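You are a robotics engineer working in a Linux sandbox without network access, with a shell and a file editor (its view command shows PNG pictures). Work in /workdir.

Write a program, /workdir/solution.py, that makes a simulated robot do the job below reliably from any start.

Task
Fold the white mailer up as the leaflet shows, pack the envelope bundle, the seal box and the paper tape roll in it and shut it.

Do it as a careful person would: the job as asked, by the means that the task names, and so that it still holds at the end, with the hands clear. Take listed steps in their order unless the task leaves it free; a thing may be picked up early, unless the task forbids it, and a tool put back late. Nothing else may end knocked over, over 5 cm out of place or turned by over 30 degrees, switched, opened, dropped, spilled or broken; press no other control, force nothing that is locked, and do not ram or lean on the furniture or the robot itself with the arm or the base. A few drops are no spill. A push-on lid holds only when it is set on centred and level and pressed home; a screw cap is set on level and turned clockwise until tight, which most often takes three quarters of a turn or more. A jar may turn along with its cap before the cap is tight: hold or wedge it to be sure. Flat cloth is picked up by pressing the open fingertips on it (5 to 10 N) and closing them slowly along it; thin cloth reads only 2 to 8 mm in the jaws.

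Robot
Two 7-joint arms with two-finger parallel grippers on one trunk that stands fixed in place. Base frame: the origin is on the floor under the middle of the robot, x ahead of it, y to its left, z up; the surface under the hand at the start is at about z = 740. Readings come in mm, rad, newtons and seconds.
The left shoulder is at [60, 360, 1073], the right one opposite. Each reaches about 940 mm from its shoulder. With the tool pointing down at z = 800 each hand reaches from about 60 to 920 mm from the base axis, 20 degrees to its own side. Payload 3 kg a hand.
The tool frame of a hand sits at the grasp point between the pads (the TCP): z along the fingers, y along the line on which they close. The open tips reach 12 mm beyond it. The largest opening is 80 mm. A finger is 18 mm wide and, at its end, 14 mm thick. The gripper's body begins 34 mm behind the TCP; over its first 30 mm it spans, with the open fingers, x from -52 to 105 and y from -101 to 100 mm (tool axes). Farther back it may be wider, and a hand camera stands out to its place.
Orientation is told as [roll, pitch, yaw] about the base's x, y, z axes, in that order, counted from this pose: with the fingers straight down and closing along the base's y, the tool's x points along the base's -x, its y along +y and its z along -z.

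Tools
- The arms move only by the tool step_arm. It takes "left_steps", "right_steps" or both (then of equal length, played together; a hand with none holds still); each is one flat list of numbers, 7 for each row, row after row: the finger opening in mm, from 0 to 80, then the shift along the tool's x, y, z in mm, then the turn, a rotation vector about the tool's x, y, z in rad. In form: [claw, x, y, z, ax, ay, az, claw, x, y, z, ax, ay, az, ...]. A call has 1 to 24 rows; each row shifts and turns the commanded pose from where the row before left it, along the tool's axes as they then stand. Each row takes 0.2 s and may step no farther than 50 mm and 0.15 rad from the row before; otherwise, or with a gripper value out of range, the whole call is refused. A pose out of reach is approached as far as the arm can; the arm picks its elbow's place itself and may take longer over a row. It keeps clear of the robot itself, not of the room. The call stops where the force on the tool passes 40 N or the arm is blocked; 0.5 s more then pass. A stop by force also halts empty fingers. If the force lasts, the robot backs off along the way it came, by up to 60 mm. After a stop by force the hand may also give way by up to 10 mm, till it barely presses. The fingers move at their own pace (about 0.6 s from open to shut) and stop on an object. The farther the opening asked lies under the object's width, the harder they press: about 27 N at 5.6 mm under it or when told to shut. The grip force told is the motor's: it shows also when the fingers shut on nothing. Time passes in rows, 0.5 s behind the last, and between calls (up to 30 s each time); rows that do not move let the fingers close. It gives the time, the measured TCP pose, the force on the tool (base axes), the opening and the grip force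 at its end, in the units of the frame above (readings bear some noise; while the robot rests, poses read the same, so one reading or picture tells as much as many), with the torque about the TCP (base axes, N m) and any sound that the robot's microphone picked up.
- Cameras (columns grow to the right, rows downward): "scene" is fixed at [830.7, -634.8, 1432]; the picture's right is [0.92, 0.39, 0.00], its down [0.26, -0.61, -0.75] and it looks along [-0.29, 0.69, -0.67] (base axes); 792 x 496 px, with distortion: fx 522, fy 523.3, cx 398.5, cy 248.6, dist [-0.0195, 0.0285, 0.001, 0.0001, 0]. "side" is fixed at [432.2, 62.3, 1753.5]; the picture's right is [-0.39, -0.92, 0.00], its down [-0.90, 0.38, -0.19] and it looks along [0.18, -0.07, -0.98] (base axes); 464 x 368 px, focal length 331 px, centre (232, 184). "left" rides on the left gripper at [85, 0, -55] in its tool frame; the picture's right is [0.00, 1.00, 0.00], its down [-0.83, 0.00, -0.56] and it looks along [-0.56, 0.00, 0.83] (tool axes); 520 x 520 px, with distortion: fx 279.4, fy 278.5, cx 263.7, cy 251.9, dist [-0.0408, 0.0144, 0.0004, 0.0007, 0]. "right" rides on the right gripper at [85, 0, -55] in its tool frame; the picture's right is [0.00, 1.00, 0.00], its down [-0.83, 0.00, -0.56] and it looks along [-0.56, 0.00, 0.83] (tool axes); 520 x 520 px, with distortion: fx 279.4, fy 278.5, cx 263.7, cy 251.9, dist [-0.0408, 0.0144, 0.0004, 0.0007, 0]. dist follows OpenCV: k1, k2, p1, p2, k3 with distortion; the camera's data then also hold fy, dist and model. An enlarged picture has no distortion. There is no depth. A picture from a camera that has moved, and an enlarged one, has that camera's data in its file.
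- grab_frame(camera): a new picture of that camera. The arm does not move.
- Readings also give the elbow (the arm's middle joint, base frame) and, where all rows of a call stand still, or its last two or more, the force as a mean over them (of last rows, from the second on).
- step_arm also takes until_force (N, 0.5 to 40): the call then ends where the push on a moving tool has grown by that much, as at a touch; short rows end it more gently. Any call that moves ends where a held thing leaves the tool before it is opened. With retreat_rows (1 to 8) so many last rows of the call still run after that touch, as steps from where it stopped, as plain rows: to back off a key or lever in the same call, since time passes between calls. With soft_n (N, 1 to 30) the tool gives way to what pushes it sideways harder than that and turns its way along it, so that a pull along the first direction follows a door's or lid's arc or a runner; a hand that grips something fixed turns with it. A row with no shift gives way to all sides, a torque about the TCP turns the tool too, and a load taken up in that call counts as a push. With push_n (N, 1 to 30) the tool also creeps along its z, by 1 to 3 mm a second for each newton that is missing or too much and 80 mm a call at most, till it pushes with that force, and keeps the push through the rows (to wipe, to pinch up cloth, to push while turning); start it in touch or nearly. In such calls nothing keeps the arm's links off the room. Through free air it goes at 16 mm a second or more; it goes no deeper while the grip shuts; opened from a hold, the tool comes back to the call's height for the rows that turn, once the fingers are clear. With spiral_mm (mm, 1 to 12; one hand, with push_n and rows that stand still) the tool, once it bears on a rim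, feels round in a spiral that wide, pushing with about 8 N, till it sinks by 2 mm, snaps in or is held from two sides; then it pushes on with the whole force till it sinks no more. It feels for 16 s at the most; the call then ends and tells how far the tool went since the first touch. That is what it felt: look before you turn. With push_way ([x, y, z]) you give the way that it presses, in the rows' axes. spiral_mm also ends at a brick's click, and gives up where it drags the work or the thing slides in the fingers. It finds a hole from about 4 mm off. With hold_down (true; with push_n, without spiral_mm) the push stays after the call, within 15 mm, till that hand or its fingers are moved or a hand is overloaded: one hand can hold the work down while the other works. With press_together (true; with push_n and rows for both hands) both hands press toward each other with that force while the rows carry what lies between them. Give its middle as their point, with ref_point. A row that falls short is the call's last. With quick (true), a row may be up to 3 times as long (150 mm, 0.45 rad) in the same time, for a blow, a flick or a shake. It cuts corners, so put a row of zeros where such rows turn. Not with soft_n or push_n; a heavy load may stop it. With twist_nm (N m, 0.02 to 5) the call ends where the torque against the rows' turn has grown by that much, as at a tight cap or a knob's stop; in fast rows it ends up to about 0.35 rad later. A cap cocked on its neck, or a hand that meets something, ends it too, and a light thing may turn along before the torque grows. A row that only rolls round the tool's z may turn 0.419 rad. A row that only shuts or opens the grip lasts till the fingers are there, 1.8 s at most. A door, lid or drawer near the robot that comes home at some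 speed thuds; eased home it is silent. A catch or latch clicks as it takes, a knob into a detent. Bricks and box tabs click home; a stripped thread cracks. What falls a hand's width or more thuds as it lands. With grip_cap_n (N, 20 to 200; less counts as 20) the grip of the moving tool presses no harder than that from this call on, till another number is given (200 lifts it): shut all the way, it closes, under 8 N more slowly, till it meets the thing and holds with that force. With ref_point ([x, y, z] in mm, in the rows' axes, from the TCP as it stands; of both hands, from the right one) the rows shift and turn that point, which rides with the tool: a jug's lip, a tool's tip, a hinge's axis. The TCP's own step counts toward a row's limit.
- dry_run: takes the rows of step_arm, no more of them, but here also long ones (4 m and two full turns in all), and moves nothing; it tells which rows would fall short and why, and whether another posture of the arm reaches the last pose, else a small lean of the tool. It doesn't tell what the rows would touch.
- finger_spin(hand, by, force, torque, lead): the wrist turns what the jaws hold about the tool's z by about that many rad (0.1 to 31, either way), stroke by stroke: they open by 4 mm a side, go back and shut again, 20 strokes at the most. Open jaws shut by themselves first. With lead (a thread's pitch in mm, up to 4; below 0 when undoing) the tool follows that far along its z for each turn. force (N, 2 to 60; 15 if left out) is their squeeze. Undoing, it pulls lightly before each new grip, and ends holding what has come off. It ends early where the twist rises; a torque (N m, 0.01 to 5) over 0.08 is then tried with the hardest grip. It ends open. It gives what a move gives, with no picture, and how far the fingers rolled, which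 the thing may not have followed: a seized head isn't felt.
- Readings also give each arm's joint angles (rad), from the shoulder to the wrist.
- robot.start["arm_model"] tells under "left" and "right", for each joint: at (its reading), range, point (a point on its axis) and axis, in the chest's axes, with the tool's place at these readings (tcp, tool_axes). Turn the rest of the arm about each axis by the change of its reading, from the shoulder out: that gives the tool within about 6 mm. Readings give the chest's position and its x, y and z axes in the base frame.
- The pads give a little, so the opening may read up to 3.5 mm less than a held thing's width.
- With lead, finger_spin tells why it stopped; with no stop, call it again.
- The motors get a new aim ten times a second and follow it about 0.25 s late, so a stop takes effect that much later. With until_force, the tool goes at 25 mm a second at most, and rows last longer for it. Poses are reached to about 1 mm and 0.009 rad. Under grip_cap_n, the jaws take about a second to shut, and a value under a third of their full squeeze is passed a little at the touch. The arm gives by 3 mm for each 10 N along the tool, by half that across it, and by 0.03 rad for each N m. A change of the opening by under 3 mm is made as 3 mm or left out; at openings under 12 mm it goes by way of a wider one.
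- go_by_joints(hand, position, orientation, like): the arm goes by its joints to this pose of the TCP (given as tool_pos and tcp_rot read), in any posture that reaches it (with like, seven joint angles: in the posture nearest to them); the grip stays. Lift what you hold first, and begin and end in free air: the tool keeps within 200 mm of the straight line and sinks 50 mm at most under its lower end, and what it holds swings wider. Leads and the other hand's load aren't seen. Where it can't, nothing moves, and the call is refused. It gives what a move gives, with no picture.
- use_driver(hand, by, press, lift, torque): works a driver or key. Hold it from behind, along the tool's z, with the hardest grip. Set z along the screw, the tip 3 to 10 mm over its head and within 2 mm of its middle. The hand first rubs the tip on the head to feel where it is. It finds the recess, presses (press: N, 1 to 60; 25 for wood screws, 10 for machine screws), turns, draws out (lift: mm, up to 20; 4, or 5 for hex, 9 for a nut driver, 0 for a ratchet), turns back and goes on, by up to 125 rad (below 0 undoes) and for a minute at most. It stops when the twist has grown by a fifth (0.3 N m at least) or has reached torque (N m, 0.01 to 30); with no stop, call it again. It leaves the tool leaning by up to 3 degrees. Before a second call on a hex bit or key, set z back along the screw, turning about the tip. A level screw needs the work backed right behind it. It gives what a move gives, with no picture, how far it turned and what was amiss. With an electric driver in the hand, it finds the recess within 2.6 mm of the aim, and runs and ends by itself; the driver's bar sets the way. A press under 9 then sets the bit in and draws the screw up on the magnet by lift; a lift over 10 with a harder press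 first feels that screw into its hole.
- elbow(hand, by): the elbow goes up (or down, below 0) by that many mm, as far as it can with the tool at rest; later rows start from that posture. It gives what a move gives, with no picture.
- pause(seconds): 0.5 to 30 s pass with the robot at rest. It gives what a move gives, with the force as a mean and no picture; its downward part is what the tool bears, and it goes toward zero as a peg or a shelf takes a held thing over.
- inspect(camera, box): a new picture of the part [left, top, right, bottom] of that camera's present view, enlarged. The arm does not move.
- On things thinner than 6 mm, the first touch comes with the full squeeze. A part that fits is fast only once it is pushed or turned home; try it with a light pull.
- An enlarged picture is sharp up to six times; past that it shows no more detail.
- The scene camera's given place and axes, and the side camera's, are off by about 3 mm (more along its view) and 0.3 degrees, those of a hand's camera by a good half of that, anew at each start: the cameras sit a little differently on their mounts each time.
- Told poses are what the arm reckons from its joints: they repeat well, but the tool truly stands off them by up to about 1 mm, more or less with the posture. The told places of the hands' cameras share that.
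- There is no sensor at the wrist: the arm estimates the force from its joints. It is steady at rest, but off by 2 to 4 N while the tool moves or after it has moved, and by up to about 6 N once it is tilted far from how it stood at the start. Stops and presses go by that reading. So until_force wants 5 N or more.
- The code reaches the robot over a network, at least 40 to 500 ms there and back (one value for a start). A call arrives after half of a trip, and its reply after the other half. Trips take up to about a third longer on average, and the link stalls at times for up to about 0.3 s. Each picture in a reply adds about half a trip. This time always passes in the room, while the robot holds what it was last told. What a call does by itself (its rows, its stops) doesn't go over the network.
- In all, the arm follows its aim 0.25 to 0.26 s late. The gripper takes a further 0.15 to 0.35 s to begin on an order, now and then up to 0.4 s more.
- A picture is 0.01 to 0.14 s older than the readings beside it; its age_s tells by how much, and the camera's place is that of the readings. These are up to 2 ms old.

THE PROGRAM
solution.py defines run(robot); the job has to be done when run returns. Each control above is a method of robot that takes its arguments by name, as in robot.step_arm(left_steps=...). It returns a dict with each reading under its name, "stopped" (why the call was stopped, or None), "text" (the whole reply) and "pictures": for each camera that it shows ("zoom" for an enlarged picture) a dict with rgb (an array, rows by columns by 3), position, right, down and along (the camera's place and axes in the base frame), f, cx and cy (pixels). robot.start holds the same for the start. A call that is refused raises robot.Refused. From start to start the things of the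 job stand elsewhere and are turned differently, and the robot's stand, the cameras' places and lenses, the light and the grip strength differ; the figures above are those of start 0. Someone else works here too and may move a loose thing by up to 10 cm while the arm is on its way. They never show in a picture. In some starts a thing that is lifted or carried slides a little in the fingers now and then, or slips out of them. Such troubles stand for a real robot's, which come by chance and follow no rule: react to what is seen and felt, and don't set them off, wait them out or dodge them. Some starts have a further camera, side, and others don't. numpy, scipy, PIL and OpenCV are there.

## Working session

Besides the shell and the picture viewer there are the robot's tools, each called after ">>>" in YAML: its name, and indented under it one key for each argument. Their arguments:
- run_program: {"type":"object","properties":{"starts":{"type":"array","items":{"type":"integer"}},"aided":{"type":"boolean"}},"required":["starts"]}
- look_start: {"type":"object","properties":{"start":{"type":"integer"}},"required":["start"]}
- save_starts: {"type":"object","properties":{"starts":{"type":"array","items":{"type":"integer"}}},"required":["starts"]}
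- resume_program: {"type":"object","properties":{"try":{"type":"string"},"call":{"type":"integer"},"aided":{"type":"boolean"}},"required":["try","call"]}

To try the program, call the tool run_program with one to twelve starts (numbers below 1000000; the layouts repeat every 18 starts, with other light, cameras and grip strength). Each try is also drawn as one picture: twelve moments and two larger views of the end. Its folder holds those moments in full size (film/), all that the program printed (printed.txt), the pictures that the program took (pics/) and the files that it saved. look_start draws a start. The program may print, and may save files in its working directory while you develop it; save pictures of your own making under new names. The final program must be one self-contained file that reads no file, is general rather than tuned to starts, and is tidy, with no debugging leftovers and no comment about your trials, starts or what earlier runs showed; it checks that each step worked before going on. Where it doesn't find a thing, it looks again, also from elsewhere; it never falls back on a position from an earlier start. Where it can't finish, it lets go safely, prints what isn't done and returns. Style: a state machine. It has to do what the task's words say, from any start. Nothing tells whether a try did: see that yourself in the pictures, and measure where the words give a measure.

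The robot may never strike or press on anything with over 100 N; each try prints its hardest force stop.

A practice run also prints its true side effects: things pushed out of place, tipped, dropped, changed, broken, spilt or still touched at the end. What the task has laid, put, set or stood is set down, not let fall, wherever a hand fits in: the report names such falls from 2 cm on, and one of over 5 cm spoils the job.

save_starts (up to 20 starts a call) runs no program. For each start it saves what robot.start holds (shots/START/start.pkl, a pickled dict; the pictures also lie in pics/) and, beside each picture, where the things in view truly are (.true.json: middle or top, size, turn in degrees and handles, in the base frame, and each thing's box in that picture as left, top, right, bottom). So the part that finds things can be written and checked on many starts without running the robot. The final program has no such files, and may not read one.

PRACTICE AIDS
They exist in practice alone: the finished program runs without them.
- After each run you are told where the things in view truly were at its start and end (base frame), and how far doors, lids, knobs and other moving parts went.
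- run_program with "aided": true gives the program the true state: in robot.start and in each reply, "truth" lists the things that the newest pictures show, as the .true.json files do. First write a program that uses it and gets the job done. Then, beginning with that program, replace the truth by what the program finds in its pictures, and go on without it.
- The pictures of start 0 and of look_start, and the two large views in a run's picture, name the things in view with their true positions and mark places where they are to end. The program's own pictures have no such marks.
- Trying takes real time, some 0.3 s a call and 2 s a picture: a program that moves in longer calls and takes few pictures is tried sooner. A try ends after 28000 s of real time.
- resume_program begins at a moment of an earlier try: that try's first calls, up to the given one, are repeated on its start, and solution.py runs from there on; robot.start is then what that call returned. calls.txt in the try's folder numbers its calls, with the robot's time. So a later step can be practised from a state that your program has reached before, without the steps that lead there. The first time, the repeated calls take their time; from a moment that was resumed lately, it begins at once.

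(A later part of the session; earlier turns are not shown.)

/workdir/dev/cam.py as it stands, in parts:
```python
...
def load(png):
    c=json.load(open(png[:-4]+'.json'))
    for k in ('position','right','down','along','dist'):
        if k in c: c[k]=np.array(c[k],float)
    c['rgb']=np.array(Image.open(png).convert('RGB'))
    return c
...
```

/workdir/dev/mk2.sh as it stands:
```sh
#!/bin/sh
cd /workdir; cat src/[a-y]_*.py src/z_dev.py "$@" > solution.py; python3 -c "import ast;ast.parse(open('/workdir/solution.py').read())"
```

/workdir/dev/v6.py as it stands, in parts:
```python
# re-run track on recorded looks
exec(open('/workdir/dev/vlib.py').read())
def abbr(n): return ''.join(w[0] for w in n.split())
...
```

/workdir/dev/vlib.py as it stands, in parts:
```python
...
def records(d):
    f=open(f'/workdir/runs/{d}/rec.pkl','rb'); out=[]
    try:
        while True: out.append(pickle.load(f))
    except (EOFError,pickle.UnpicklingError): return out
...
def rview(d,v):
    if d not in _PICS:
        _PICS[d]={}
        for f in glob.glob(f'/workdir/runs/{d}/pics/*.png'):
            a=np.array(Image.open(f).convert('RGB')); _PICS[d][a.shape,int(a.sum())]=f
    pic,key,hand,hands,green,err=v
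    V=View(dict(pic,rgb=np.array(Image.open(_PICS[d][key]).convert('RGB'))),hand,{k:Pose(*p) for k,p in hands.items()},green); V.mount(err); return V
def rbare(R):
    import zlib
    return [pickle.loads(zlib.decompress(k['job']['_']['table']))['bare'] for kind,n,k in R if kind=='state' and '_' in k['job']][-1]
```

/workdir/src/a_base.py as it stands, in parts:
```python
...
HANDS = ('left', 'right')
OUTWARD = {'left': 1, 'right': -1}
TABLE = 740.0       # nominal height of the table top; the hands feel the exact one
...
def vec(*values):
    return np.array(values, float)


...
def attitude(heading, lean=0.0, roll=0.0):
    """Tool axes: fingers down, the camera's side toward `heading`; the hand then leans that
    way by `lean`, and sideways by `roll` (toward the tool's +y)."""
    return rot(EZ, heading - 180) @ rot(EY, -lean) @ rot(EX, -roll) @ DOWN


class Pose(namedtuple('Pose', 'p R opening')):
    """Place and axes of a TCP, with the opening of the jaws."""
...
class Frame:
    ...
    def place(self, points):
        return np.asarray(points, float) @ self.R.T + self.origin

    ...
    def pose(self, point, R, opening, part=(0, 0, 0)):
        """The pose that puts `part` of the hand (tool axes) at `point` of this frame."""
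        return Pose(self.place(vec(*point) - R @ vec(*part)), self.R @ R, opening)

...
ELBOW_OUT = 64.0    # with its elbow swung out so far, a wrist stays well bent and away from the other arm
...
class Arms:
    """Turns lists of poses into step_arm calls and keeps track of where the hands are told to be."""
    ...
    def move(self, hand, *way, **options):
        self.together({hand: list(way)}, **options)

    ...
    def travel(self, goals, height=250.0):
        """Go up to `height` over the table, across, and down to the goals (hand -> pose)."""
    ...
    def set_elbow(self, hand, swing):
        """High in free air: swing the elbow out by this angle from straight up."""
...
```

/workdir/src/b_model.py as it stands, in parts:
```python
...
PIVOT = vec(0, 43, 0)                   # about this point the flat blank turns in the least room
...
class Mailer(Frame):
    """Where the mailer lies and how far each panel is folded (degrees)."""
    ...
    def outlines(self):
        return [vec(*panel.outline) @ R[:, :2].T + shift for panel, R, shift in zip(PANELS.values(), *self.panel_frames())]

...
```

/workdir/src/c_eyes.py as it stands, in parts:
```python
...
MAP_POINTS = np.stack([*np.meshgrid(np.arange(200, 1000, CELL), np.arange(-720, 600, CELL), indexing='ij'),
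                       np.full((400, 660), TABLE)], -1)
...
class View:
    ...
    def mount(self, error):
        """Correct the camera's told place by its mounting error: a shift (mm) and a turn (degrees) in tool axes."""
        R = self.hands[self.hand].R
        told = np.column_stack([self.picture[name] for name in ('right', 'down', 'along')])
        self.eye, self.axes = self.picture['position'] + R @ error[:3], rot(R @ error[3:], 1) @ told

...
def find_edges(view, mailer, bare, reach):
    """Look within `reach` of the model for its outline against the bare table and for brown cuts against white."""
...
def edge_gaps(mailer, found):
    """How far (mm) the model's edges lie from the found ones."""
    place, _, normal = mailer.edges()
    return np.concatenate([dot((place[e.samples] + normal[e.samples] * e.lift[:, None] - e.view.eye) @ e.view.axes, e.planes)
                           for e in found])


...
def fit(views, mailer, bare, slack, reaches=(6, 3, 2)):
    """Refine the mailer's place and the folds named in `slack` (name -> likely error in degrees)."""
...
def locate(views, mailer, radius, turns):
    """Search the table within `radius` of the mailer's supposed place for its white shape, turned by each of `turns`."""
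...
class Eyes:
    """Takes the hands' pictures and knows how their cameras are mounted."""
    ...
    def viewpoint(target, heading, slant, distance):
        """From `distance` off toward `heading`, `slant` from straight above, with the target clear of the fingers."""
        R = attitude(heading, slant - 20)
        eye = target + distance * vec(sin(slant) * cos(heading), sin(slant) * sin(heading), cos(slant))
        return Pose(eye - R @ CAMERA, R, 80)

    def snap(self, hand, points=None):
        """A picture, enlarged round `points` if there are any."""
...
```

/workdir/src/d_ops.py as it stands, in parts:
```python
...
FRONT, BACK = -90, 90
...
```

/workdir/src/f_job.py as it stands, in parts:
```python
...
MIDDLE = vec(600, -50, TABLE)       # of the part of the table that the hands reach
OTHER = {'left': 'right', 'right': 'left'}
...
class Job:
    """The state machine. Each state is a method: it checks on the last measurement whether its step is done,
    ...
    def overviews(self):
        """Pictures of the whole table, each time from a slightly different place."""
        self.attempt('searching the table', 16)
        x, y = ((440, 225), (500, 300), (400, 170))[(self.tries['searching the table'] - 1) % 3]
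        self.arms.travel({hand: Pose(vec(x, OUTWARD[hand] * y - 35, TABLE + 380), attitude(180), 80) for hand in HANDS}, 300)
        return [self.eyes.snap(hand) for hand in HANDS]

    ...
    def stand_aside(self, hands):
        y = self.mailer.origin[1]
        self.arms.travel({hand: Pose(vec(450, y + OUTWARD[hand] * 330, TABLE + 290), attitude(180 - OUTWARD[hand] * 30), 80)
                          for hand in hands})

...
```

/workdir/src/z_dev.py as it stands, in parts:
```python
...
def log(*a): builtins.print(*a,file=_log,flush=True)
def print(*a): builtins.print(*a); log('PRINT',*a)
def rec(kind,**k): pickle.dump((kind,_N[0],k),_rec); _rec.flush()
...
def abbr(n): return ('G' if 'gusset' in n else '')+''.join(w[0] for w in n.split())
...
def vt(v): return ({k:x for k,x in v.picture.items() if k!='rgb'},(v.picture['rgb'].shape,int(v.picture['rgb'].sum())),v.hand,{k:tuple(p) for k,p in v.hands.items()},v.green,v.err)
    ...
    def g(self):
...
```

```bash
cd /workdir && dev/P 050_start1 196 213 170; echo; dev/P 050_start1 230 243 170; echo; dev/P 050_start1 289 323 170;  echo; dev/P 050_start3 167 198 170
```

```text
[196] 396s start_side:1019 R[ 511 -278 777]F[ 0 0 -1]o0 | ([546, -41], -90, 0) bw=81 lbe=-22 
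[200] 401s start_flap:911 R[ 512 -266 752]F[-2 -7 1]o0 | ([546, -39], -90, 0) bw=81 lbe=-22 
[201] 404s start_flap:912 R[ 512 -243 818]F[ 0 -2 0]o0 | ([546, -40], -90, 0) bw=81 lbe=-22 riw=15 row=13 rr=23 
[202] 406s start_flap:913 R[ 511 -283 758]F[ 0 1 -1]o0 | ([545, -41], -90, 0) bw=81 lbe=-22 rr=5 
 TRACK ['bw', 'l', 'row', 'rr'] share=0.91 1.1s d=(2.7,0.2,0.1) low=5/0
STATE start_side @205 side=1 held=('left', (-54, 20)) t=411
STATE roll_side @205 side=1 held=('left', (-54, 20)) t=411
[206] 417s roll_side:1038 R[ 535 -284 755]F[-1 1 1]o0 | ([546, -41], -90, 0) bw=82 lbe=-22 rr=5 STOP stopped in row 15 (right hand): the force on the tool passed its limi
[207] 418s roll_side:1038 R[ 537 -286 752]F[ 0 -1 2]o0 | ([545, -41], -90, 0) bw=82 lbe=-22 rr=5 STOP stopped in row 1 (right hand): the force on the tool passed its limi
PRINT While locking the sides: a hand is blocked.
[208] 420s back_off:1515 L[492 30 844]F[ 0 -1 -3]o28 | ([546, -41], -90, 0) bw=82 fw=85 lbe=-22 l=8 rr=5 
[209] 423s back_off:1515 R[ 537 -285 812]F[ 0 1 -1]o25 | ([546, -41], -90, 0) bw=82 fw=85 lbe=-22 l=8 rr=5 
 TRACK ['bw', 'l', 'row', 'rr', 'riw'] share=0.67 4.8s d=(-1.3,-1.4,0.1)/85 rfe=94/89/84 rr=-11/5!!
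STATE roll_side @213 side=1 held=None t=429

[231] 463s roll_side:1038 R[ 538 -286 754]F[0 0 0]o0 | ([546, -41], -90, 0) bw=82 lbe=-22 rr=5 
[232] 465s roll_side:1039 R[ 538 -270 753]F[ 0 -2 -1]o0 | ([546, -40], -90, 0) bw=82 lbe=-22 rr=5 
[233] 470s roll_side:1040 R[ 538 -178 869]F[ 0 -1 0]o80 | ([546, -41], -90, 0) bw=82 rbe=84 riw=12 row=63 rr=44 
[234] 473s roll_side:1041 R[ 537 -124 818]F[ 0 1 -1]o80 | ([546, -41], -90, 0) bw=82 l=8 riw=11 row=82 rr=78 
[235] 474s roll_side:1042 R[ 538 -120 808]F[0 1 0]o80 | ([546, -41], -90, 0) bw=82 l=8 riw=11 row=86 rr=85 
[236] 480s roll_side:1043 R[ 537 -120 786]F[-1 3 -1]o11 | ([546, -41], -90, 0) bw=83 riw=105 rr=71 
[237] 482s lock_side:1055 R[ 537 -121 786]F[0 0 0]o9 | ([546, -41], -90, 0) bw=83 riw=110 rr=70 
[238] 483s lock_side:1060 R[ 537 -120 786]F[0 2 0]o12 | ([546, -41], -90, 0) bw=83 riw=105 rr=70 
[239] 485s lock_side:1063 R[ 538 -121 776]F[0 3 2]o9 | ([546, -41], -90, 0) bw=83 riw=110 rr=70 
[240] 487s lock_side:1064 R[ 538 -120 772]F[-4 0 16]o12 | ([546, -41], -90, 0) bw=83 riw=93 rr=86 ['heard: click']
[241] 489s lock_side:1067 R[ 538 -120 778]F[ 0 1 -1]o60 | ([546, -41], -90, 0) riw=93 
[242] 490s leave_side:1071 R[ 526 -121 845]F[0 1 0]o60 | ([546, -41], -90, 0) l=9 riw=93 

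[290] 584s go_by_joints left [-1.5 1.1 1.9 2.5 -1.1 1.1 0.2] [-1.5 1.1 1.9 2.5 -1.1 1.1 0.2] 
[291] 587s roll_side:1038 L[537 203 753]F[0 0 1]o0 | ([545, -41], -90, 0) liw=-2 lr=4 riw=93 rr=86 
[292] 589s roll_side:1039 L[537 189 752]F[-1 3 -2]o0 | ([545, -41], -90, 0) lr=4 riw=93 rr=86 
[293] 594s roll_side:1040 L[536 95 869]F[ 0 1 -1]o80 | ([545, -41], -90, 0) riw=93 rr=86 
[294] 597s roll_side:1041 L[536 43 817]F[0 0 0]o80 | ([545, -41], -90, 0) low=6 lr=18 riw=93 rr=86 
[295] 598s roll_side:1042 L[536 38 807]F[-1 1 0]o80 | ([545, -41], -90, 0) low=6 lr=18 riw=93 rr=86 
[296] 603s roll_side:1043 L[537 39 785]F[-1 -2 -2]o10 | ([545, -41], -90, 0) low=6 lr=18 riw=93 rr=86 
[297] 605s lock_side:1055 L[537 39 786]F[ 0 0 -2]o6 | ([545, -41], -90, 0) low=6 lr=18 riw=93 rr=86 
[298] 606s lock_side:1060 L[537 39 786]F[ 0 0 -2]o12 | ([545, -41], -90, 0) low=6 lr=18 riw=93 rr=86 
[299] 609s lock_side:1063 L[536 39 775]F[0 0 1]o6 | ([545, -41], -90, 0) low=6 lr=18 riw=93 rr=86 
[300] 611s lock_side:1064 L[536 39 765]F[ 0 -1 0]o12 | ([545, -41], -90, 0) low=6 lr=18 riw=93 rr=86 
[301] 613s lock_side:1063 L[537 39 775]F[-1 0 -2]o6 | ([545, -41], -90, 0) low=6 lr=18 riw=93 rr=86 
[302] 615s lock_side:1064 L[536 39 766]F[ 0 -1 1]o12 | ([545, -41], -90, 0) low=6 lr=18 riw=93 rr=86 
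[303] 617s lock_side:1063 L[537 39 775]F[ 0 0 -2]o6 | ([545, -41], -90, 0) low=6 lr=18 riw=93 rr=86 
[304] 619s lock_side:1064 L[537 39 765]F[ 0 -1 0]o12 | ([545, -41], -90, 0) low=6 lr=18 riw=93 rr=86 
[305] 621s lock_side:1067 L[537 39 778]F[ 0 -1 -2]o60 | ([545, -41], -90, 0) low=6 lr=18 riw=93 rr=86 
[306] 622s leave_side:1071 L[525 40 845]F[ 1 0 -2]o60 | ([545, -41], -90, 0) low=6 l=8 riw=93 rr=86 
 TRACK ['low', 'lr', 'liw'] share=0.93 1.5s d=(-1.3,0.6,0.3) 
STATE roll_side @309 side=-1 held=('right', (54, 20)) t=627
[310] 633s roll_side:1038 L[535 203 752]F[-1 0 0]o10 | ([545, -41], -90, 0) low=6 lr=18 riw=93 rr=86 STOP stopped in row 16 (left hand): the force on the tool passed its 
[311] 634s roll_side:1038 L[535 203 753]F[-1 0 0]o0 | ([545, -41], -90, 0) low=6 lr=18 riw=93 rr=86 
[312] 635s roll_side:1039 L[536 190 754]F[0 6 1]o0 | ([545, -42], -90, 0) liw=4 lr=28 riw=93 rr=86 
[313] 640s roll_side:1040 L[536 96 869]F[-1 2 -1]o80 | ([545, -41], -90, 0) liw=10 low=65 lr=43 riw=93 rr=86 
[314] 644s roll_side:1041 L[536 43 817]F[0 0 0]o80 | ([545, -41], -90, 0) liw=13 low=84 lr=74 riw=93 rr=86 
[315] 645s roll_side:1042 L[536 38 808]F[-1 1 1]o80 | ([545, -41], -90, 0) liw=12 lr=82 riw=93 rr=86 
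[316] 650s roll_side:1043 L[536 38 787]F[ 0 -4 0]o17 | ([544, -39], -90, 0) liw=81 lr=86 riw=93 rr=86 
[317] 652s lock_side:1055 L[536 39 786]F[ 0 0 -1]o10 | ([544, -41], -90, 0) liw=109 lr=70 riw=93 rr=86 
[318] 654s lock_side:1060 L[536 39 786]F[-1 0 0]o13 | ([545, -41], -90, 0) liw=109 lr=70 riw=93 rr=86 
[319] 656s lock_side:1063 L[536 39 775]F[ 1 -2 0]o9 | ([545, -41], -90, 0) liw=108 lr=72 riw=93 rr=86 
[320] 658s lock_side:1064 L[537 38 772]F[-2 1 13]o12 | ([545, -41], -90, 0) riw=93 rr=86 ['heard: click']
[321] 660s lock_side:1067 L[536 39 778]F[ 0 0 -3]o60 | ([545, -41], -90, 0) riw=93 rr=86 
[322] 661s leave_side:1071 L[525 39 845]F[ 0 0 -2]o60 | ([545, -41], -90, 0) riw=93 rr=86 

[168] 428s roll_side:1038 L[536 225 753]F[-1 -1 0]o0 | ([545, -20], -90, 0) bw=81 lr=4 rbe=-20 rfe=-5 
[169] 430s roll_side:1039 L[536 210 753]F[-2 0 1]o0 | ([545, -20], -90, 0) bw=81 lr=4 rbe=-20 rfe=-5 
[170] 435s roll_side:1040 L[536 117 869]F[-2 1 0]o80 | ([545, -20], -90, 0) bw=81 liw=13 low=64 lr=42 rfe=-5 
[171] 439s roll_side:1041 L[536 64 817]F[0 1 0]o80 | ([545, -20], -90, 0) bw=81 liw=13 low=82 lr=77 l=9 rfe=-5 
[172] 441s roll_side:1042 L[536 59 808]F[-2 1 0]o80 | ([545, -20], -90, 0) bw=81 liw=12 low=85 lr=84 l=9 rfe=-5 
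[173] 446s roll_side:1043 L[536 60 785]F[-2 -2 -1]o9 | ([545, -20], -90, 0) bw=82 liw=110 lr=70 rfe=-5 
[174] 449s lock_side:1055 L[536 60 786]F[-1 0 0]o9 | ([545, -20], -90, 0) bw=82 liw=109 lr=71 rfe=-5 
[175] 450s lock_side:1060 L[536 60 786]F[-2 -1 0]o12 | ([545, -20], -90, 0) bw=82 liw=105 lr=70 rfe=-5 
[176] 453s lock_side:1063 L[536 60 776]F[-2 -2 1]o9 | ([545, -20], -90, 0) bw=82 liw=110 lr=70 rfe=-5 
[177] 455s lock_side:1064 L[536 59 774]F[-6 1 19]o12 | ([545, -20], -90, 0) bw=82 liw=108 lr=70 rfe=-5 
[178] 458s lock_side:1063 L[536 60 774]F[ 0 -1 -2]o10 | ([545, -20], -89, 0) bw=82 liw=110 lr=70 rfe=-5 
[179] 460s lock_side:1064 L[536 59 774]F[-5 2 16]o12 | ([545, -20], -90, 0) bw=82 liw=109 lr=70 rfe=-5 
[180] 463s lock_side:1063 L[536 60 775]F[-1 0 -2]o9 | ([545, -20], -90, 0) bw=82 liw=111 lr=70 rfe=-5 
[181] 465s lock_side:1064 L[536 59 774]F[-3 2 19]o12 | ([545, -20], -90, 0) bw=82 liw=108 lr=70 rfe=-5 
[182] 468s lock_side:1067 L[536 60 778]F[-2 0 -1]o60 | ([545, -20], -90, 0) bw=82 liw=108 lr=70 rfe=-5 
[183] 469s leave_side:1071 L[525 60 845]F[-1 0 -2]o60 | ([545, -20], -90, 0) liw=107 lr=70 l=9 rfe=-5 
 TRACK ['bw', 'l', 'low', 'lr', 'liw'] share=0.74 2.0s d=(0.3,-0.9,0.3) lr=104/70!!/107!!
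STATE roll_side @186 side=-1 held=('right', (54, 20)) t=475
[187] 479s go_by_joints left [-1.1 1. 1.9 2.3 -1.1 1.2 0.4] [-1.1 1. 1.9 2.3 -1.1 1.1 0.4] 
[188] 484s roll_side:1038 L[537 225 754]F[-1 0 0]o0 | ([545, -20], -90, 0) bw=82 low=52 lr=46 l=9 rbe=-20 rfe=-5 
[189] 486s roll_side:1039 L[536 210 754]F[0 1 0]o0 | ([545, -20], -90, 0) bw=82 low=52 lr=46 l=9 rbe=-20 rfe=-5 
[190] 491s roll_side:1040 L[536 117 869]F[-1 1 -1]o80 | ([545, -20], -90, 0) bw=82 lbe=86 liw=65 low=52 lr=46 rfe=-5 
[191] 495s roll_side:1041 L[536 64 818]F[-1 3 1]o80 | ([545, -21], -90, 0) bw=82 lbe=86 liw=64 low=51 lr=53 l=9 rfe=-5 
[192] 497s roll_side:1042 L[538 63 812]F[-1 11 12]o80 | ([545, -22], -90, 0) bw=82 lbe=82 liw=16 low=46 lr=98 l=9 rfe=-5 
[193] 500s roll_side:1043 L[539 47 819]F[0 0 1]o48 | ([546, -23], -90, 0) bw=82 liw=4 low=58 lr=103 l=9 rfe=-5 STOP stopped in row 9 (left hand): the force on the tool pa
[194] 501s roll_side:1043 L[540 46 819]F[0 1 7]o44 | ([546, -24], -90, 0) bw=83 liw=6 low=58 lr=102 l=9 rfe=-5 STOP stopped in row 2 (left hand): the force on the tool pa
PRINT While locking the sides: a hand is blocked.
[195] 505s back_off:1515 L[538 54 876]F[-1 0 -1]o70 | ([547, -23], -90, 0) liw=7 low=50 lr=67 l=9 rfe=-5 
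[196] 508s back_off:1515 R[492 -94 843]F[-1 1 0]o28 | ([547, -23], -90, 0) fw=86 liw=7 low=50 lr=67 l=9 rfe=-5 
 TRACK ['bw', 'l', 'low', 'lr', 'liw'] share=0.66 2.6s d=(-1.8,-0,-0.1) t=24/1!! low=86/50!! lr=122/67!! liw=94/7!!
STATE roll_side @200 side=-1 held=None t=514
```

```bash
cd /workdir && sed -n '172,180p' runs/050_start3/calls.txt | cut -c1-150; cat > dev/e60.py <<'EOF'
def run(robot):
    A=Arms(robot); _N[0]=175
    box=Mailer(545,-20,-90); side=-1; hand='left'
    def astride(z, opening, roll=1.5, u=80.2):
        return box.pose((side * u, -9, z), attitude(FRONT, 0, -side * roll), opening)
    A.aim[hand]=astride(46,12)
    def go(*p,**k):
        A.move(hand,*p,**k); log('    o=%.1f g=%.1f'%(A.reply[hand+'_opening'],A.reply[hand+'_finger_force']),[ (abbr(n),_TR[n]['now']) for n in ('left outer wall','left rim','left inner wall','back wall')])
    go(astride(35,12),step=4)
    go(astride(29,12),step=2.5)
    go(*[astride(29,6)]*3)
    go(astride(26,6),step=2.5)
    go(*[astride(26,12)]*3)
    go(astride(35,12),step=4)
    go(*[astride(35,9)]*3)
    go(astride(27,9),step=2.5)
EOF
dev/mk2.sh dev/e60.py
```

```text
172 440.9 s step_arm
173 446.4 s step_arm
174 448.8 s step_arm
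175 450.5 s step_arm
176 453.1 s step_arm
177 455.3 s step_arm
178 458.0 s step_arm
179 460.2 s step_arm
180 463.0 s step_arm
```

>>> resume_program:
  try: "050_start3"
  call: 175
  aided: true

```text
start 3: the program ran to its end; ended at 465 s after 8 calls; force stops 0; side effects: post box front is still touched; post box left side is still touched; post box left inner is still touched; post box left roll is still touched; picture: runs/051_start3/film.png
truly, at the start (base frame, mm): white mailer middle [667.0, -82.0, 741.0], turned 77.0 degrees; envelope bundle middle [720.0, 292.0, 748.0], turned 150.0 degrees; white mailer inside top [663.0, -81.0, 743.0], turned 77.0 degrees; seal box middle [467.0, 148.0, 748.0], turned 116.0 degrees; paper tape roll middle [523.0, -330.0, 748.0], turned 87.0 degrees; white mailer left lid wing middle [486.0, -139.0, 741.0], turned to 0.0 degrees (shut 90.0, open 0.0); white mailer right inner wall middle [707.0, 97.0, 741.0], turned to -0.0 degrees (shut 90.0, open 0.0); white mailer left back ear middle [565.0, -165.0, 741.0], turned to 0.0 degrees (shut 90.0, open 0.0); white mailer right wall top middle [700.0, 64.0, 741.0], turned to -0.0 degrees (shut 90.0, open 0.0); white mailer right back ear middle [610.0, 36.0, 741.0], turned to 0.0 degrees (shut 90.0, open 0.0); white mailer left inner wall middle [627.0, -262.0, 741.0], turned to -0.0 degrees (shut 90.0, open 0.0); white mailer left wall top middle [634.0, -229.0, 741.0], turned to -0.0 degrees (shut 90.0, open 0.0); white mailer right outer wall middle [692.0, 30.0, 741.0], turned to -0.0 degrees (shut 90.0, open 0.0); white mailer right lid wing middle [528.0, 46.0, 741.0], turned to 0.0 degrees (shut 90.0, open 0.0); white mailer left outer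 wall middle [642.0, -195.0, 741.0], turned to -0.0 degrees (shut 90.0, open 0.0); white mailer lid middle [507.0, -46.0, 741.0], turned to -0.0 degrees (shut 90.0, open 0.0)
truly, at the end (base frame, mm): white mailer middle [545.0, -20.0, 742.0], turned -90.0 degrees; envelope bundle middle [720.0, 292.0, 748.0], turned 150.0 degrees; white mailer inside top [549.0, -20.0, 743.0], turned -90.0 degrees; seal box middle [441.0, 239.0, 748.0], turned 150.0 degrees; paper tape roll middle [523.0, -330.0, 748.0], turned 87.0 degrees; white mailer left outer wall middle [545.0, 63.0, 773.0], turned to 89.6 degrees (shut 90.0, open 0.0); white mailer left inner wall middle [545.0, 57.0, 775.0], turned to 96.1 degrees (shut 90.0, open 0.0); white mailer left front ear middle [515.0, 60.0, 772.0], turned to 89.5 degrees (shut 90.0, open 0.0); white mailer left wall top middle [545.0, 60.0, 805.0], turned to 84.3 degrees (shut 90.0, open 0.0); white mailer left back ear middle [574.0, 60.0, 772.0], turned to 89.4 degrees (shut 90.0, open 0.0); white mailer right front ear middle [491.0, -123.0, 772.0], turned to -5.1 degrees (shut 90.0, open 0.0); white mailer front wall middle [493.0, -20.0, 773.0], turned to 89.0 degrees (shut 90.0, open 0.0); white mailer right outer wall middle [545.0, -135.0, 742.0], turned to 0.2 degrees (shut 90.0, open 0.0); white mailer left lid wing middle [591.0, 75.0, 854.0], turned to 0.0 degrees (shut 90.0, open 0.0); white mailer back wall middle [597.0, -20.0, 773.0], turned to 88.6 degrees (shut 90.0, open 0.0); white mailer right wall top middle [545.0, -170.0, 742.0], turned to 0.0 degrees (shut 90.0, open 0.0)
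truly, parts that move: white mailer left lid wing turns from 90 (shut) to 0 (open) degrees: 0 at the start, 0 to 0.1 on the way, 0 at the end; white mailer right inner wall turns from 90 (shut) to 0 (open) degrees: -0 at the start, -0 to -0 on the way, -0 at the end; white mailer left back ear turns from 90 (shut) to 0 (open) degrees: 0 at the start, -41.2 to 150.1 on the way, 89.4 at the end; white mailer right wall top turns from 90 (shut) to 0 (open) degrees: -0 at the start, -0 to 0.1 on the way, 0 at the end; white mailer right back ear turns from 90 (shut) to 0 (open) degrees: 0 at the start, -41.2 to 0.1 on the way, -20.5 at the end; white mailer left inner wall turns from 90 (shut) to 0 (open) degrees: -0 at the start, -0.8 to 110 on the way, 96.1 at the end; white mailer left wall top turns from 90 (shut) to 0 (open) degrees: -0 at the start, -0.5 to 84.4 on the way, 84.3 at the end; white mailer right outer wall turns from 90 (shut) to 0 (open) degrees: -0 at the start, -0 to 0.3 on the way, 0.2 at the end
```

```bash
cd /workdir && cut -c1-170 runs/051_start3/log.txt | sed -E 's/\(\[545.0, -20.0\], -90.0, 0\)//'
```

```text
[176] 452s  L[536  60 776]F[-1 -3  1]o13 |  bw=82 fw=89 lbe=89 lfe=89 liw=105 low=90 lr=71 rfe=-5  
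    o=12.8 g=1.4 [('low', 89.6), ('lr', 70.7), ('liw', 105.1), ('bw', 82.4)]
[177] 454s  L[536  60 774]F[-2 -1  9]o10 |  bw=82 fw=89 lbe=90 lfe=90 liw=107 low=90 lr=72 rfe=-5  
    o=10.5 g=3.5 [('low', 89.8), ('lr', 72.5), ('liw', 106.7), ('bw', 82.4)]
[178] 456s  L[536  60 772]F[-3  1  8]o9 |  bw=88 fw=89 lbe=89 lfe=89 liw=96 low=90 lr=84 rfe=-5  ['heard: click']
    o=9.2 g=25.0 [('low', 89.6), ('lr', 84.4), ('liw', 96.0), ('bw', 88.1)]
[179] 458s  L[536  60 772]F[-4  2 13]o9 |  bw=88 fw=89 lbe=89 lfe=89 liw=96 low=90 lr=84 rfe=-5  
    o=9.2 g=24.3 [('low', 89.6), ('lr', 84.4), ('liw', 96.0), ('bw', 88.1)]
[180] 460s  L[536  60 772]F[-1 -1 -1]o12 |  bw=88 fw=89 lbe=89 lfe=89 liw=95 low=90 lr=84 rfe=-5  
    o=12.2 g=0.1 [('low', 89.6), ('lr', 84.3), ('liw', 95.0), ('bw', 88.4)]
[181] 461s  L[536  60 775]F[-2  0 -1]o12 |  bw=89 fw=89 lbe=89 lfe=89 liw=95 low=90 lr=84 rfe=-5  
    o=12.2 g=0.0 [('low', 89.6), ('lr', 84.3), ('liw', 95.0), ('bw', 88.6)]
[182] 463s  L[536  60 775]F[-2 -1 -1]o10 |  bw=89 fw=89 lbe=89 lfe=90 liw=96 low=90 lr=84 rfe=-5  
    o=9.8 g=4.5 [('low', 89.6), ('lr', 84.4), ('liw', 96.0), ('bw', 88.6)]
[183] 465s  L[537  60 772]F[ 0 -2  9]o10 |  bw=89 fw=89 lbe=89 lfe=90 liw=96 low=90 lr=84 rfe=-5  
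    o=9.8 g=4.2 [('low', 89.6), ('lr', 84.3), ('liw', 96.1), ('bw', 88.6)]
```

```bash
cd /workdir
cat > dev/v7.py <<'EOF'
# best mount error per hand given truth
exec(open('/workdir/dev/vlib.py').read())
for d in sys.argv[1:]:
    R=records(d); bare=rbare(R); items=[]
    for kind,n,k in R:
        if kind=='track' and k['truth']:
            for v in k['views']:
                if v[0].get('dist') is None or not np.any(v[0].get('dist')): items.append((n,rview(d,v),Mailer(*k['truth'])))
    for hand in HANDS:
        it=[i for i in items if i[1].hand==hand]
        if not it: continue
        x=np.array([v[5] for kind,n,k in R if kind=='track' for v in k['views'] if v[2]==hand][-1]); print(d,hand,len(it),'calibrated',x)
        def gaps(x,found):
            for n,v,m in it: v.mount(x)
            return np.concatenate([edge_gaps(m,[e]) for (n,v,m),e in zip(it,found) if len(e.samples)])
        for reach in (6,3,2):
            for n,v,m in it: v.mount(x)
            found=[find_edges(v,m,bare,reach) for n,v,m in it]
            r=least_squares(gaps,x,args=(found,),loss='soft_l1',f_scale=.6); x=r.x
        print('   best',x,'median gap',np.median(np.abs(r.fun)).round(2))
        out=[]
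        for n,v,m in it:
            v.mount(x); g=fit([v],m,bare,{}); out.append(f'{n}:({g.origin[0]-m.origin[0]:.1f},{g.origin[1]-m.origin[1]:.1f})')
        print('   ',' '.join(out[::2]))
EOF
python3 dev/v7.py 050_start1 050_start3 2>&1 | cut -c1-600
```

```text
050_start1 left 24 calibrated [-0.15 -0.32  0.94 -0.02  0.21 -0.18]
   best [-1.23  1.02  0.57 -0.03  0.26 -0.05] median gap 0.55
    74:(0.4,-1.2) 109:(0.4,-0.7) 151:(0.5,0.1) 251:(-0.0,0.1) 268:(-0.1,0.1) 289:(0.0,0.7) 325:(-0.2,0.3) 355:(-0.1,0.1) 402:(0.2,-0.0) 437:(-0.4,0.4) 454:(0.6,0.3) 466:(0.1,-0.5)
050_start1 right 32 calibrated [-0.72  0.15  1.59  0.15 -0.24  0.08]
   best [ 1.82  1.72  2.79  0.13 -0.32  0.04] median gap 0.65
    74:(-0.2,-1.3) 109:(0.2,-0.6) 151:(-0.4,-0.9) 164:(0.9,1.0) 177:(0.6,-0.4) 185:(-1.4,-0.8) 205:(-0.1,-0.4) 222:(0.2,0.2) 230:(-0.0,-0.7) 251:(-0.2,-0.5) 355:(0.3,0.0) 402:(-0.2,0.2) 422:(-3.0,0.2) 454:(-0.1,0.1) 466:(1.2,-0.5) 486:(0.3,-0.1)
050_start3 left 16 calibrated [ 1.31  0.41  2.27 -0.04 -0.21  0.11]
   best [ 2.03 -1.28  1.3  -0.28 -0.23  0.04] median gap 0.44
    52:(0.7,0.3) 86:(0.2,0.1) 128:(0.5,0.0) 147:(0.1,-0.2) 167:(0.1,0.5) 200:(-0.7,-0.1) 221:(0.1,-0.1) 242:(0.5,0.1)
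050_start3 right 8 calibrated [-1.29  0.56  5.29 -0.11 -0.15  0.1 ]
   best [-2.08  1.53  4.2   0.19 -0.02  0.05] median gap 0.6
    52:(1.1,0.8) 86:(0.6,0.2) 128:(0.7,-1.1) 221:(-0.0,-0.6)
```

```bash
cd /workdir && for r in 046_start0 047_start1 048_start0 049_start0 050_start1 050_start3; do grep SURVEY runs/$r/log.txt | tail -1 | cut -c1-70; grep 'slide:' runs/$r/log.txt | tail -1 | cut -c1-140; grep -h TRACK runs/$r/log.txt | grep -o 'd=([^)]*)' | tr '\n' ' ' | cut -c1-330; echo; done; python3 - <<'EOF'
import json,glob
for f in sorted(glob.glob('/workdir/runs/050_start1/pics/*.json'))[:1]+sorted(glob.glob('/workdir/runs/050_start1/pics/*zoom.json'))[:1]: print(f,json.load(open(f)))
EOF
```

```text
  SURVEY d=(-0.6,0.3,0.2)  flat (590.0, 63.0, 180.0) up (560.0, 40.0, 
[55] 111s slide:857 L[731 134 792]F[1 1 1]o0 R[448  -9 792]F[-2  1 -1]o0 | ([589.0, 63.0], 180.0, 0)   
d=(-0.3,0.4,-0.1) d=(-0.7,0.4,-0.1) d=(-0.1,-0.1,0.0) d=(-0.3,-0.1,-0.1) d=(0.1,-0.1,0.2) d=(-1.1,-1.2,-0.0) d=(-0.0,-0.6,0.2) d=(0.2,-1.1,0.1) d=(0.3,-0.8,0.1) d=(-0.9,-0.5,0.0) d=(-1.1,0.1,-0.3) d=(-0.7,1.2,-0.2) d=(-1.0,0.4,-0.2) 

  SURVEY d=(0.2,0.2,0.2)  flat (643.0, -77.0, 180.0) up (560.0, -100.0
[68] 130s slide:857 L[501  -5 792]F[ 0  0 -1]o0 R[ 784 -148  791]F[ 0  0 -1]o0 | ([644.0, -77.0], 179.0, 0)   
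d=(-0.9,0.0,0.7) d=(-0.7,0.6,0.7) d=(-0.3,0.8,-0.3) d=(0.1,0.1,-0.1) d=(-0.1,-0.0,0.2) d=(-0.2,1.0,-0.2) d=(-0.1,1.0,-0.2) d=(-0.1,0.9,-0.2) d=(-0.1,0.8,-0.2) d=(-0.2,0.7,-0.2) 



  SURVEY d=(0.1,0.6,0.2)  flat (643.0, -17.0, 180.0) up (545.0, -40.0,
[70] 136s slide:900 L[502  54 793]F[ 1  0 -2]o0 R[784 -89 792]F[-1  0  0]o0 | ([644.0, -16.0], 180.0, 0)   
d=(-0.9,-0.3,-0.1) d=(-0.4,1.3,-0.2) d=(2.1,0.7,-0.1) d=(-1.2,0.3,-0.0) d=(1.6,0.6,0.3) d=(3.2,1.1,0.2) d=(3.0,-28.1,-0.0) d=(3.7,0.2,0.3) d=(3.8,0.3,0.3) d=(1.4,0.3,0.4) d=(3.5,-0.0,0.2) d=(3.5,0.1,0.2) d=(4.3,0.2,0.3) d=(4.3,0.2,0.2) d=(1.3,1.0,0.4) d=(3.5,-0.0,-0.0) d=(2.7,0.2,0.1) d=(-1.3,-1.4,0.1) d=(2.9,0.6,0.3) d=(2.9,0.7

  SURVEY d=(-0.5,-0.5,0.2)  flat (588.0, -43.0, 0.0) up (545.0, -20.0,
[48] 117s slide:900 L[730  28 793]F[ 0  0 -1]o0 R[ 448 -116  793]F[ 0  0 -1]o0 | ([589.0, -44.0], 0.0, 0)   
d=(-0.2,0.6,0.1) d=(-0.7,-0.8,0.2) d=(-0.7,0.2,-0.1) d=(-0.7,0.6,0.1) d=(-0.0,-0.4,-0.0) d=(0.2,-0.9,0.0) d=(0.3,-0.8,-0.1) d=(0.4,-0.3,0.0) d=(0.2,0.2,0.1) d=(0.3,-0.9,0.3) d=(-1.8,-0.0,-0.1) d=(0.9,-0.7,0.2) d=(-1.1,0.5,-0.2) d=(0.0,-0.9,0.1) d=(-0.7,0.9,-0.6) d=(0.4,-0.4,0.3) 

/workdir/runs/050_start1/pics/000_left.json {'position': [435.0, 126.6, 1040.7], 'right': [-0.0011, 1.0, 0.0011], 'down': [0.8267, 0.0004, 0.5627], 'along': [0.5627, 0.0016, -0.8267], 'f': 279.4, 'cx': 263.7, 'cy': 251.9, 'fy': 278.5, 'dist': [-0.0408, 0.0144, 0.0004, 0.0007, 0], 'model': 'radial', 'age_s': 0.029}
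/workdir/runs/050_start1/pics/091_zoom.json {'position': [558.4, 136.5, 1081.1], 'right': [0.9401, 0.3408, -0.0008], 'down': [0.2187, -0.6015, 0.7683], 'along': [0.2614, -0.7225, -0.6401], 'f': 343.1, 'cx': 252.0, 'cy': 342.6, 'age_s': 0.048}
```

```bash
cd /workdir && cat > dev/e61.py <<'EOF'
def run(robot):
    job=Job(robot); A,E=job.arms,job.eyes; VERB[0]=False
    def keep(tag,views):
        t=_TR['white mailer']; rec('cal',tag=tag,views=[vt(v) for v in views],truth=(*t['centre'],t['yaw']))
    anywhere = np.ones(MAP_POINTS.shape[:2], bool)
    views=job.overviews(); keep('A',views)
    blank = fit(views, locate(views, Mailer(*MIDDLE[:2], 0), 260, range(0, 360, 5)), anywhere, {}, (10, 5, 3))
    P=blank.place(PIVOT); x,y,_=P
    A.travel({hand: Pose(vec(x, y + OUTWARD[hand] * 160, TABLE + 310), attitude(180 - OUTWARD[hand] * 90, -15), 80) for hand in HANDS}, 300)
    keep('B',[E.snap(h) for h in HANDS])
    job.mailer=blank; job.stand_aside(HANDS)
    for h in HANDS: A.set_elbow(h,ELBOW_OUT)
    pts=np.vstack(blank.outlines())
    try:
        A.travel({h:Eyes.viewpoint(P,180-OUTWARD[h]*70,36,420) for h in HANDS}); keep('C',[E.snap(h,pts) for h in HANDS])
    except Trouble as e: log(e)
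    for h in HANDS:
        job.stand_aside([OTHER[h]])
        for tag,(hd,sl,di) in dict(D=(52,38,340),E=(100,20,190),F=(0,20,190)).items():
            try:
                A.travel({h:Eyes.viewpoint(P,180-OUTWARD[h]*hd,sl,di)},120); keep(tag,[E.snap(h,pts if tag=='D' else None)])
            except Trouble as e: log(tag,h,e)
EOF
dev/mk2.sh dev/e61.py
```

```text
(no output)
```

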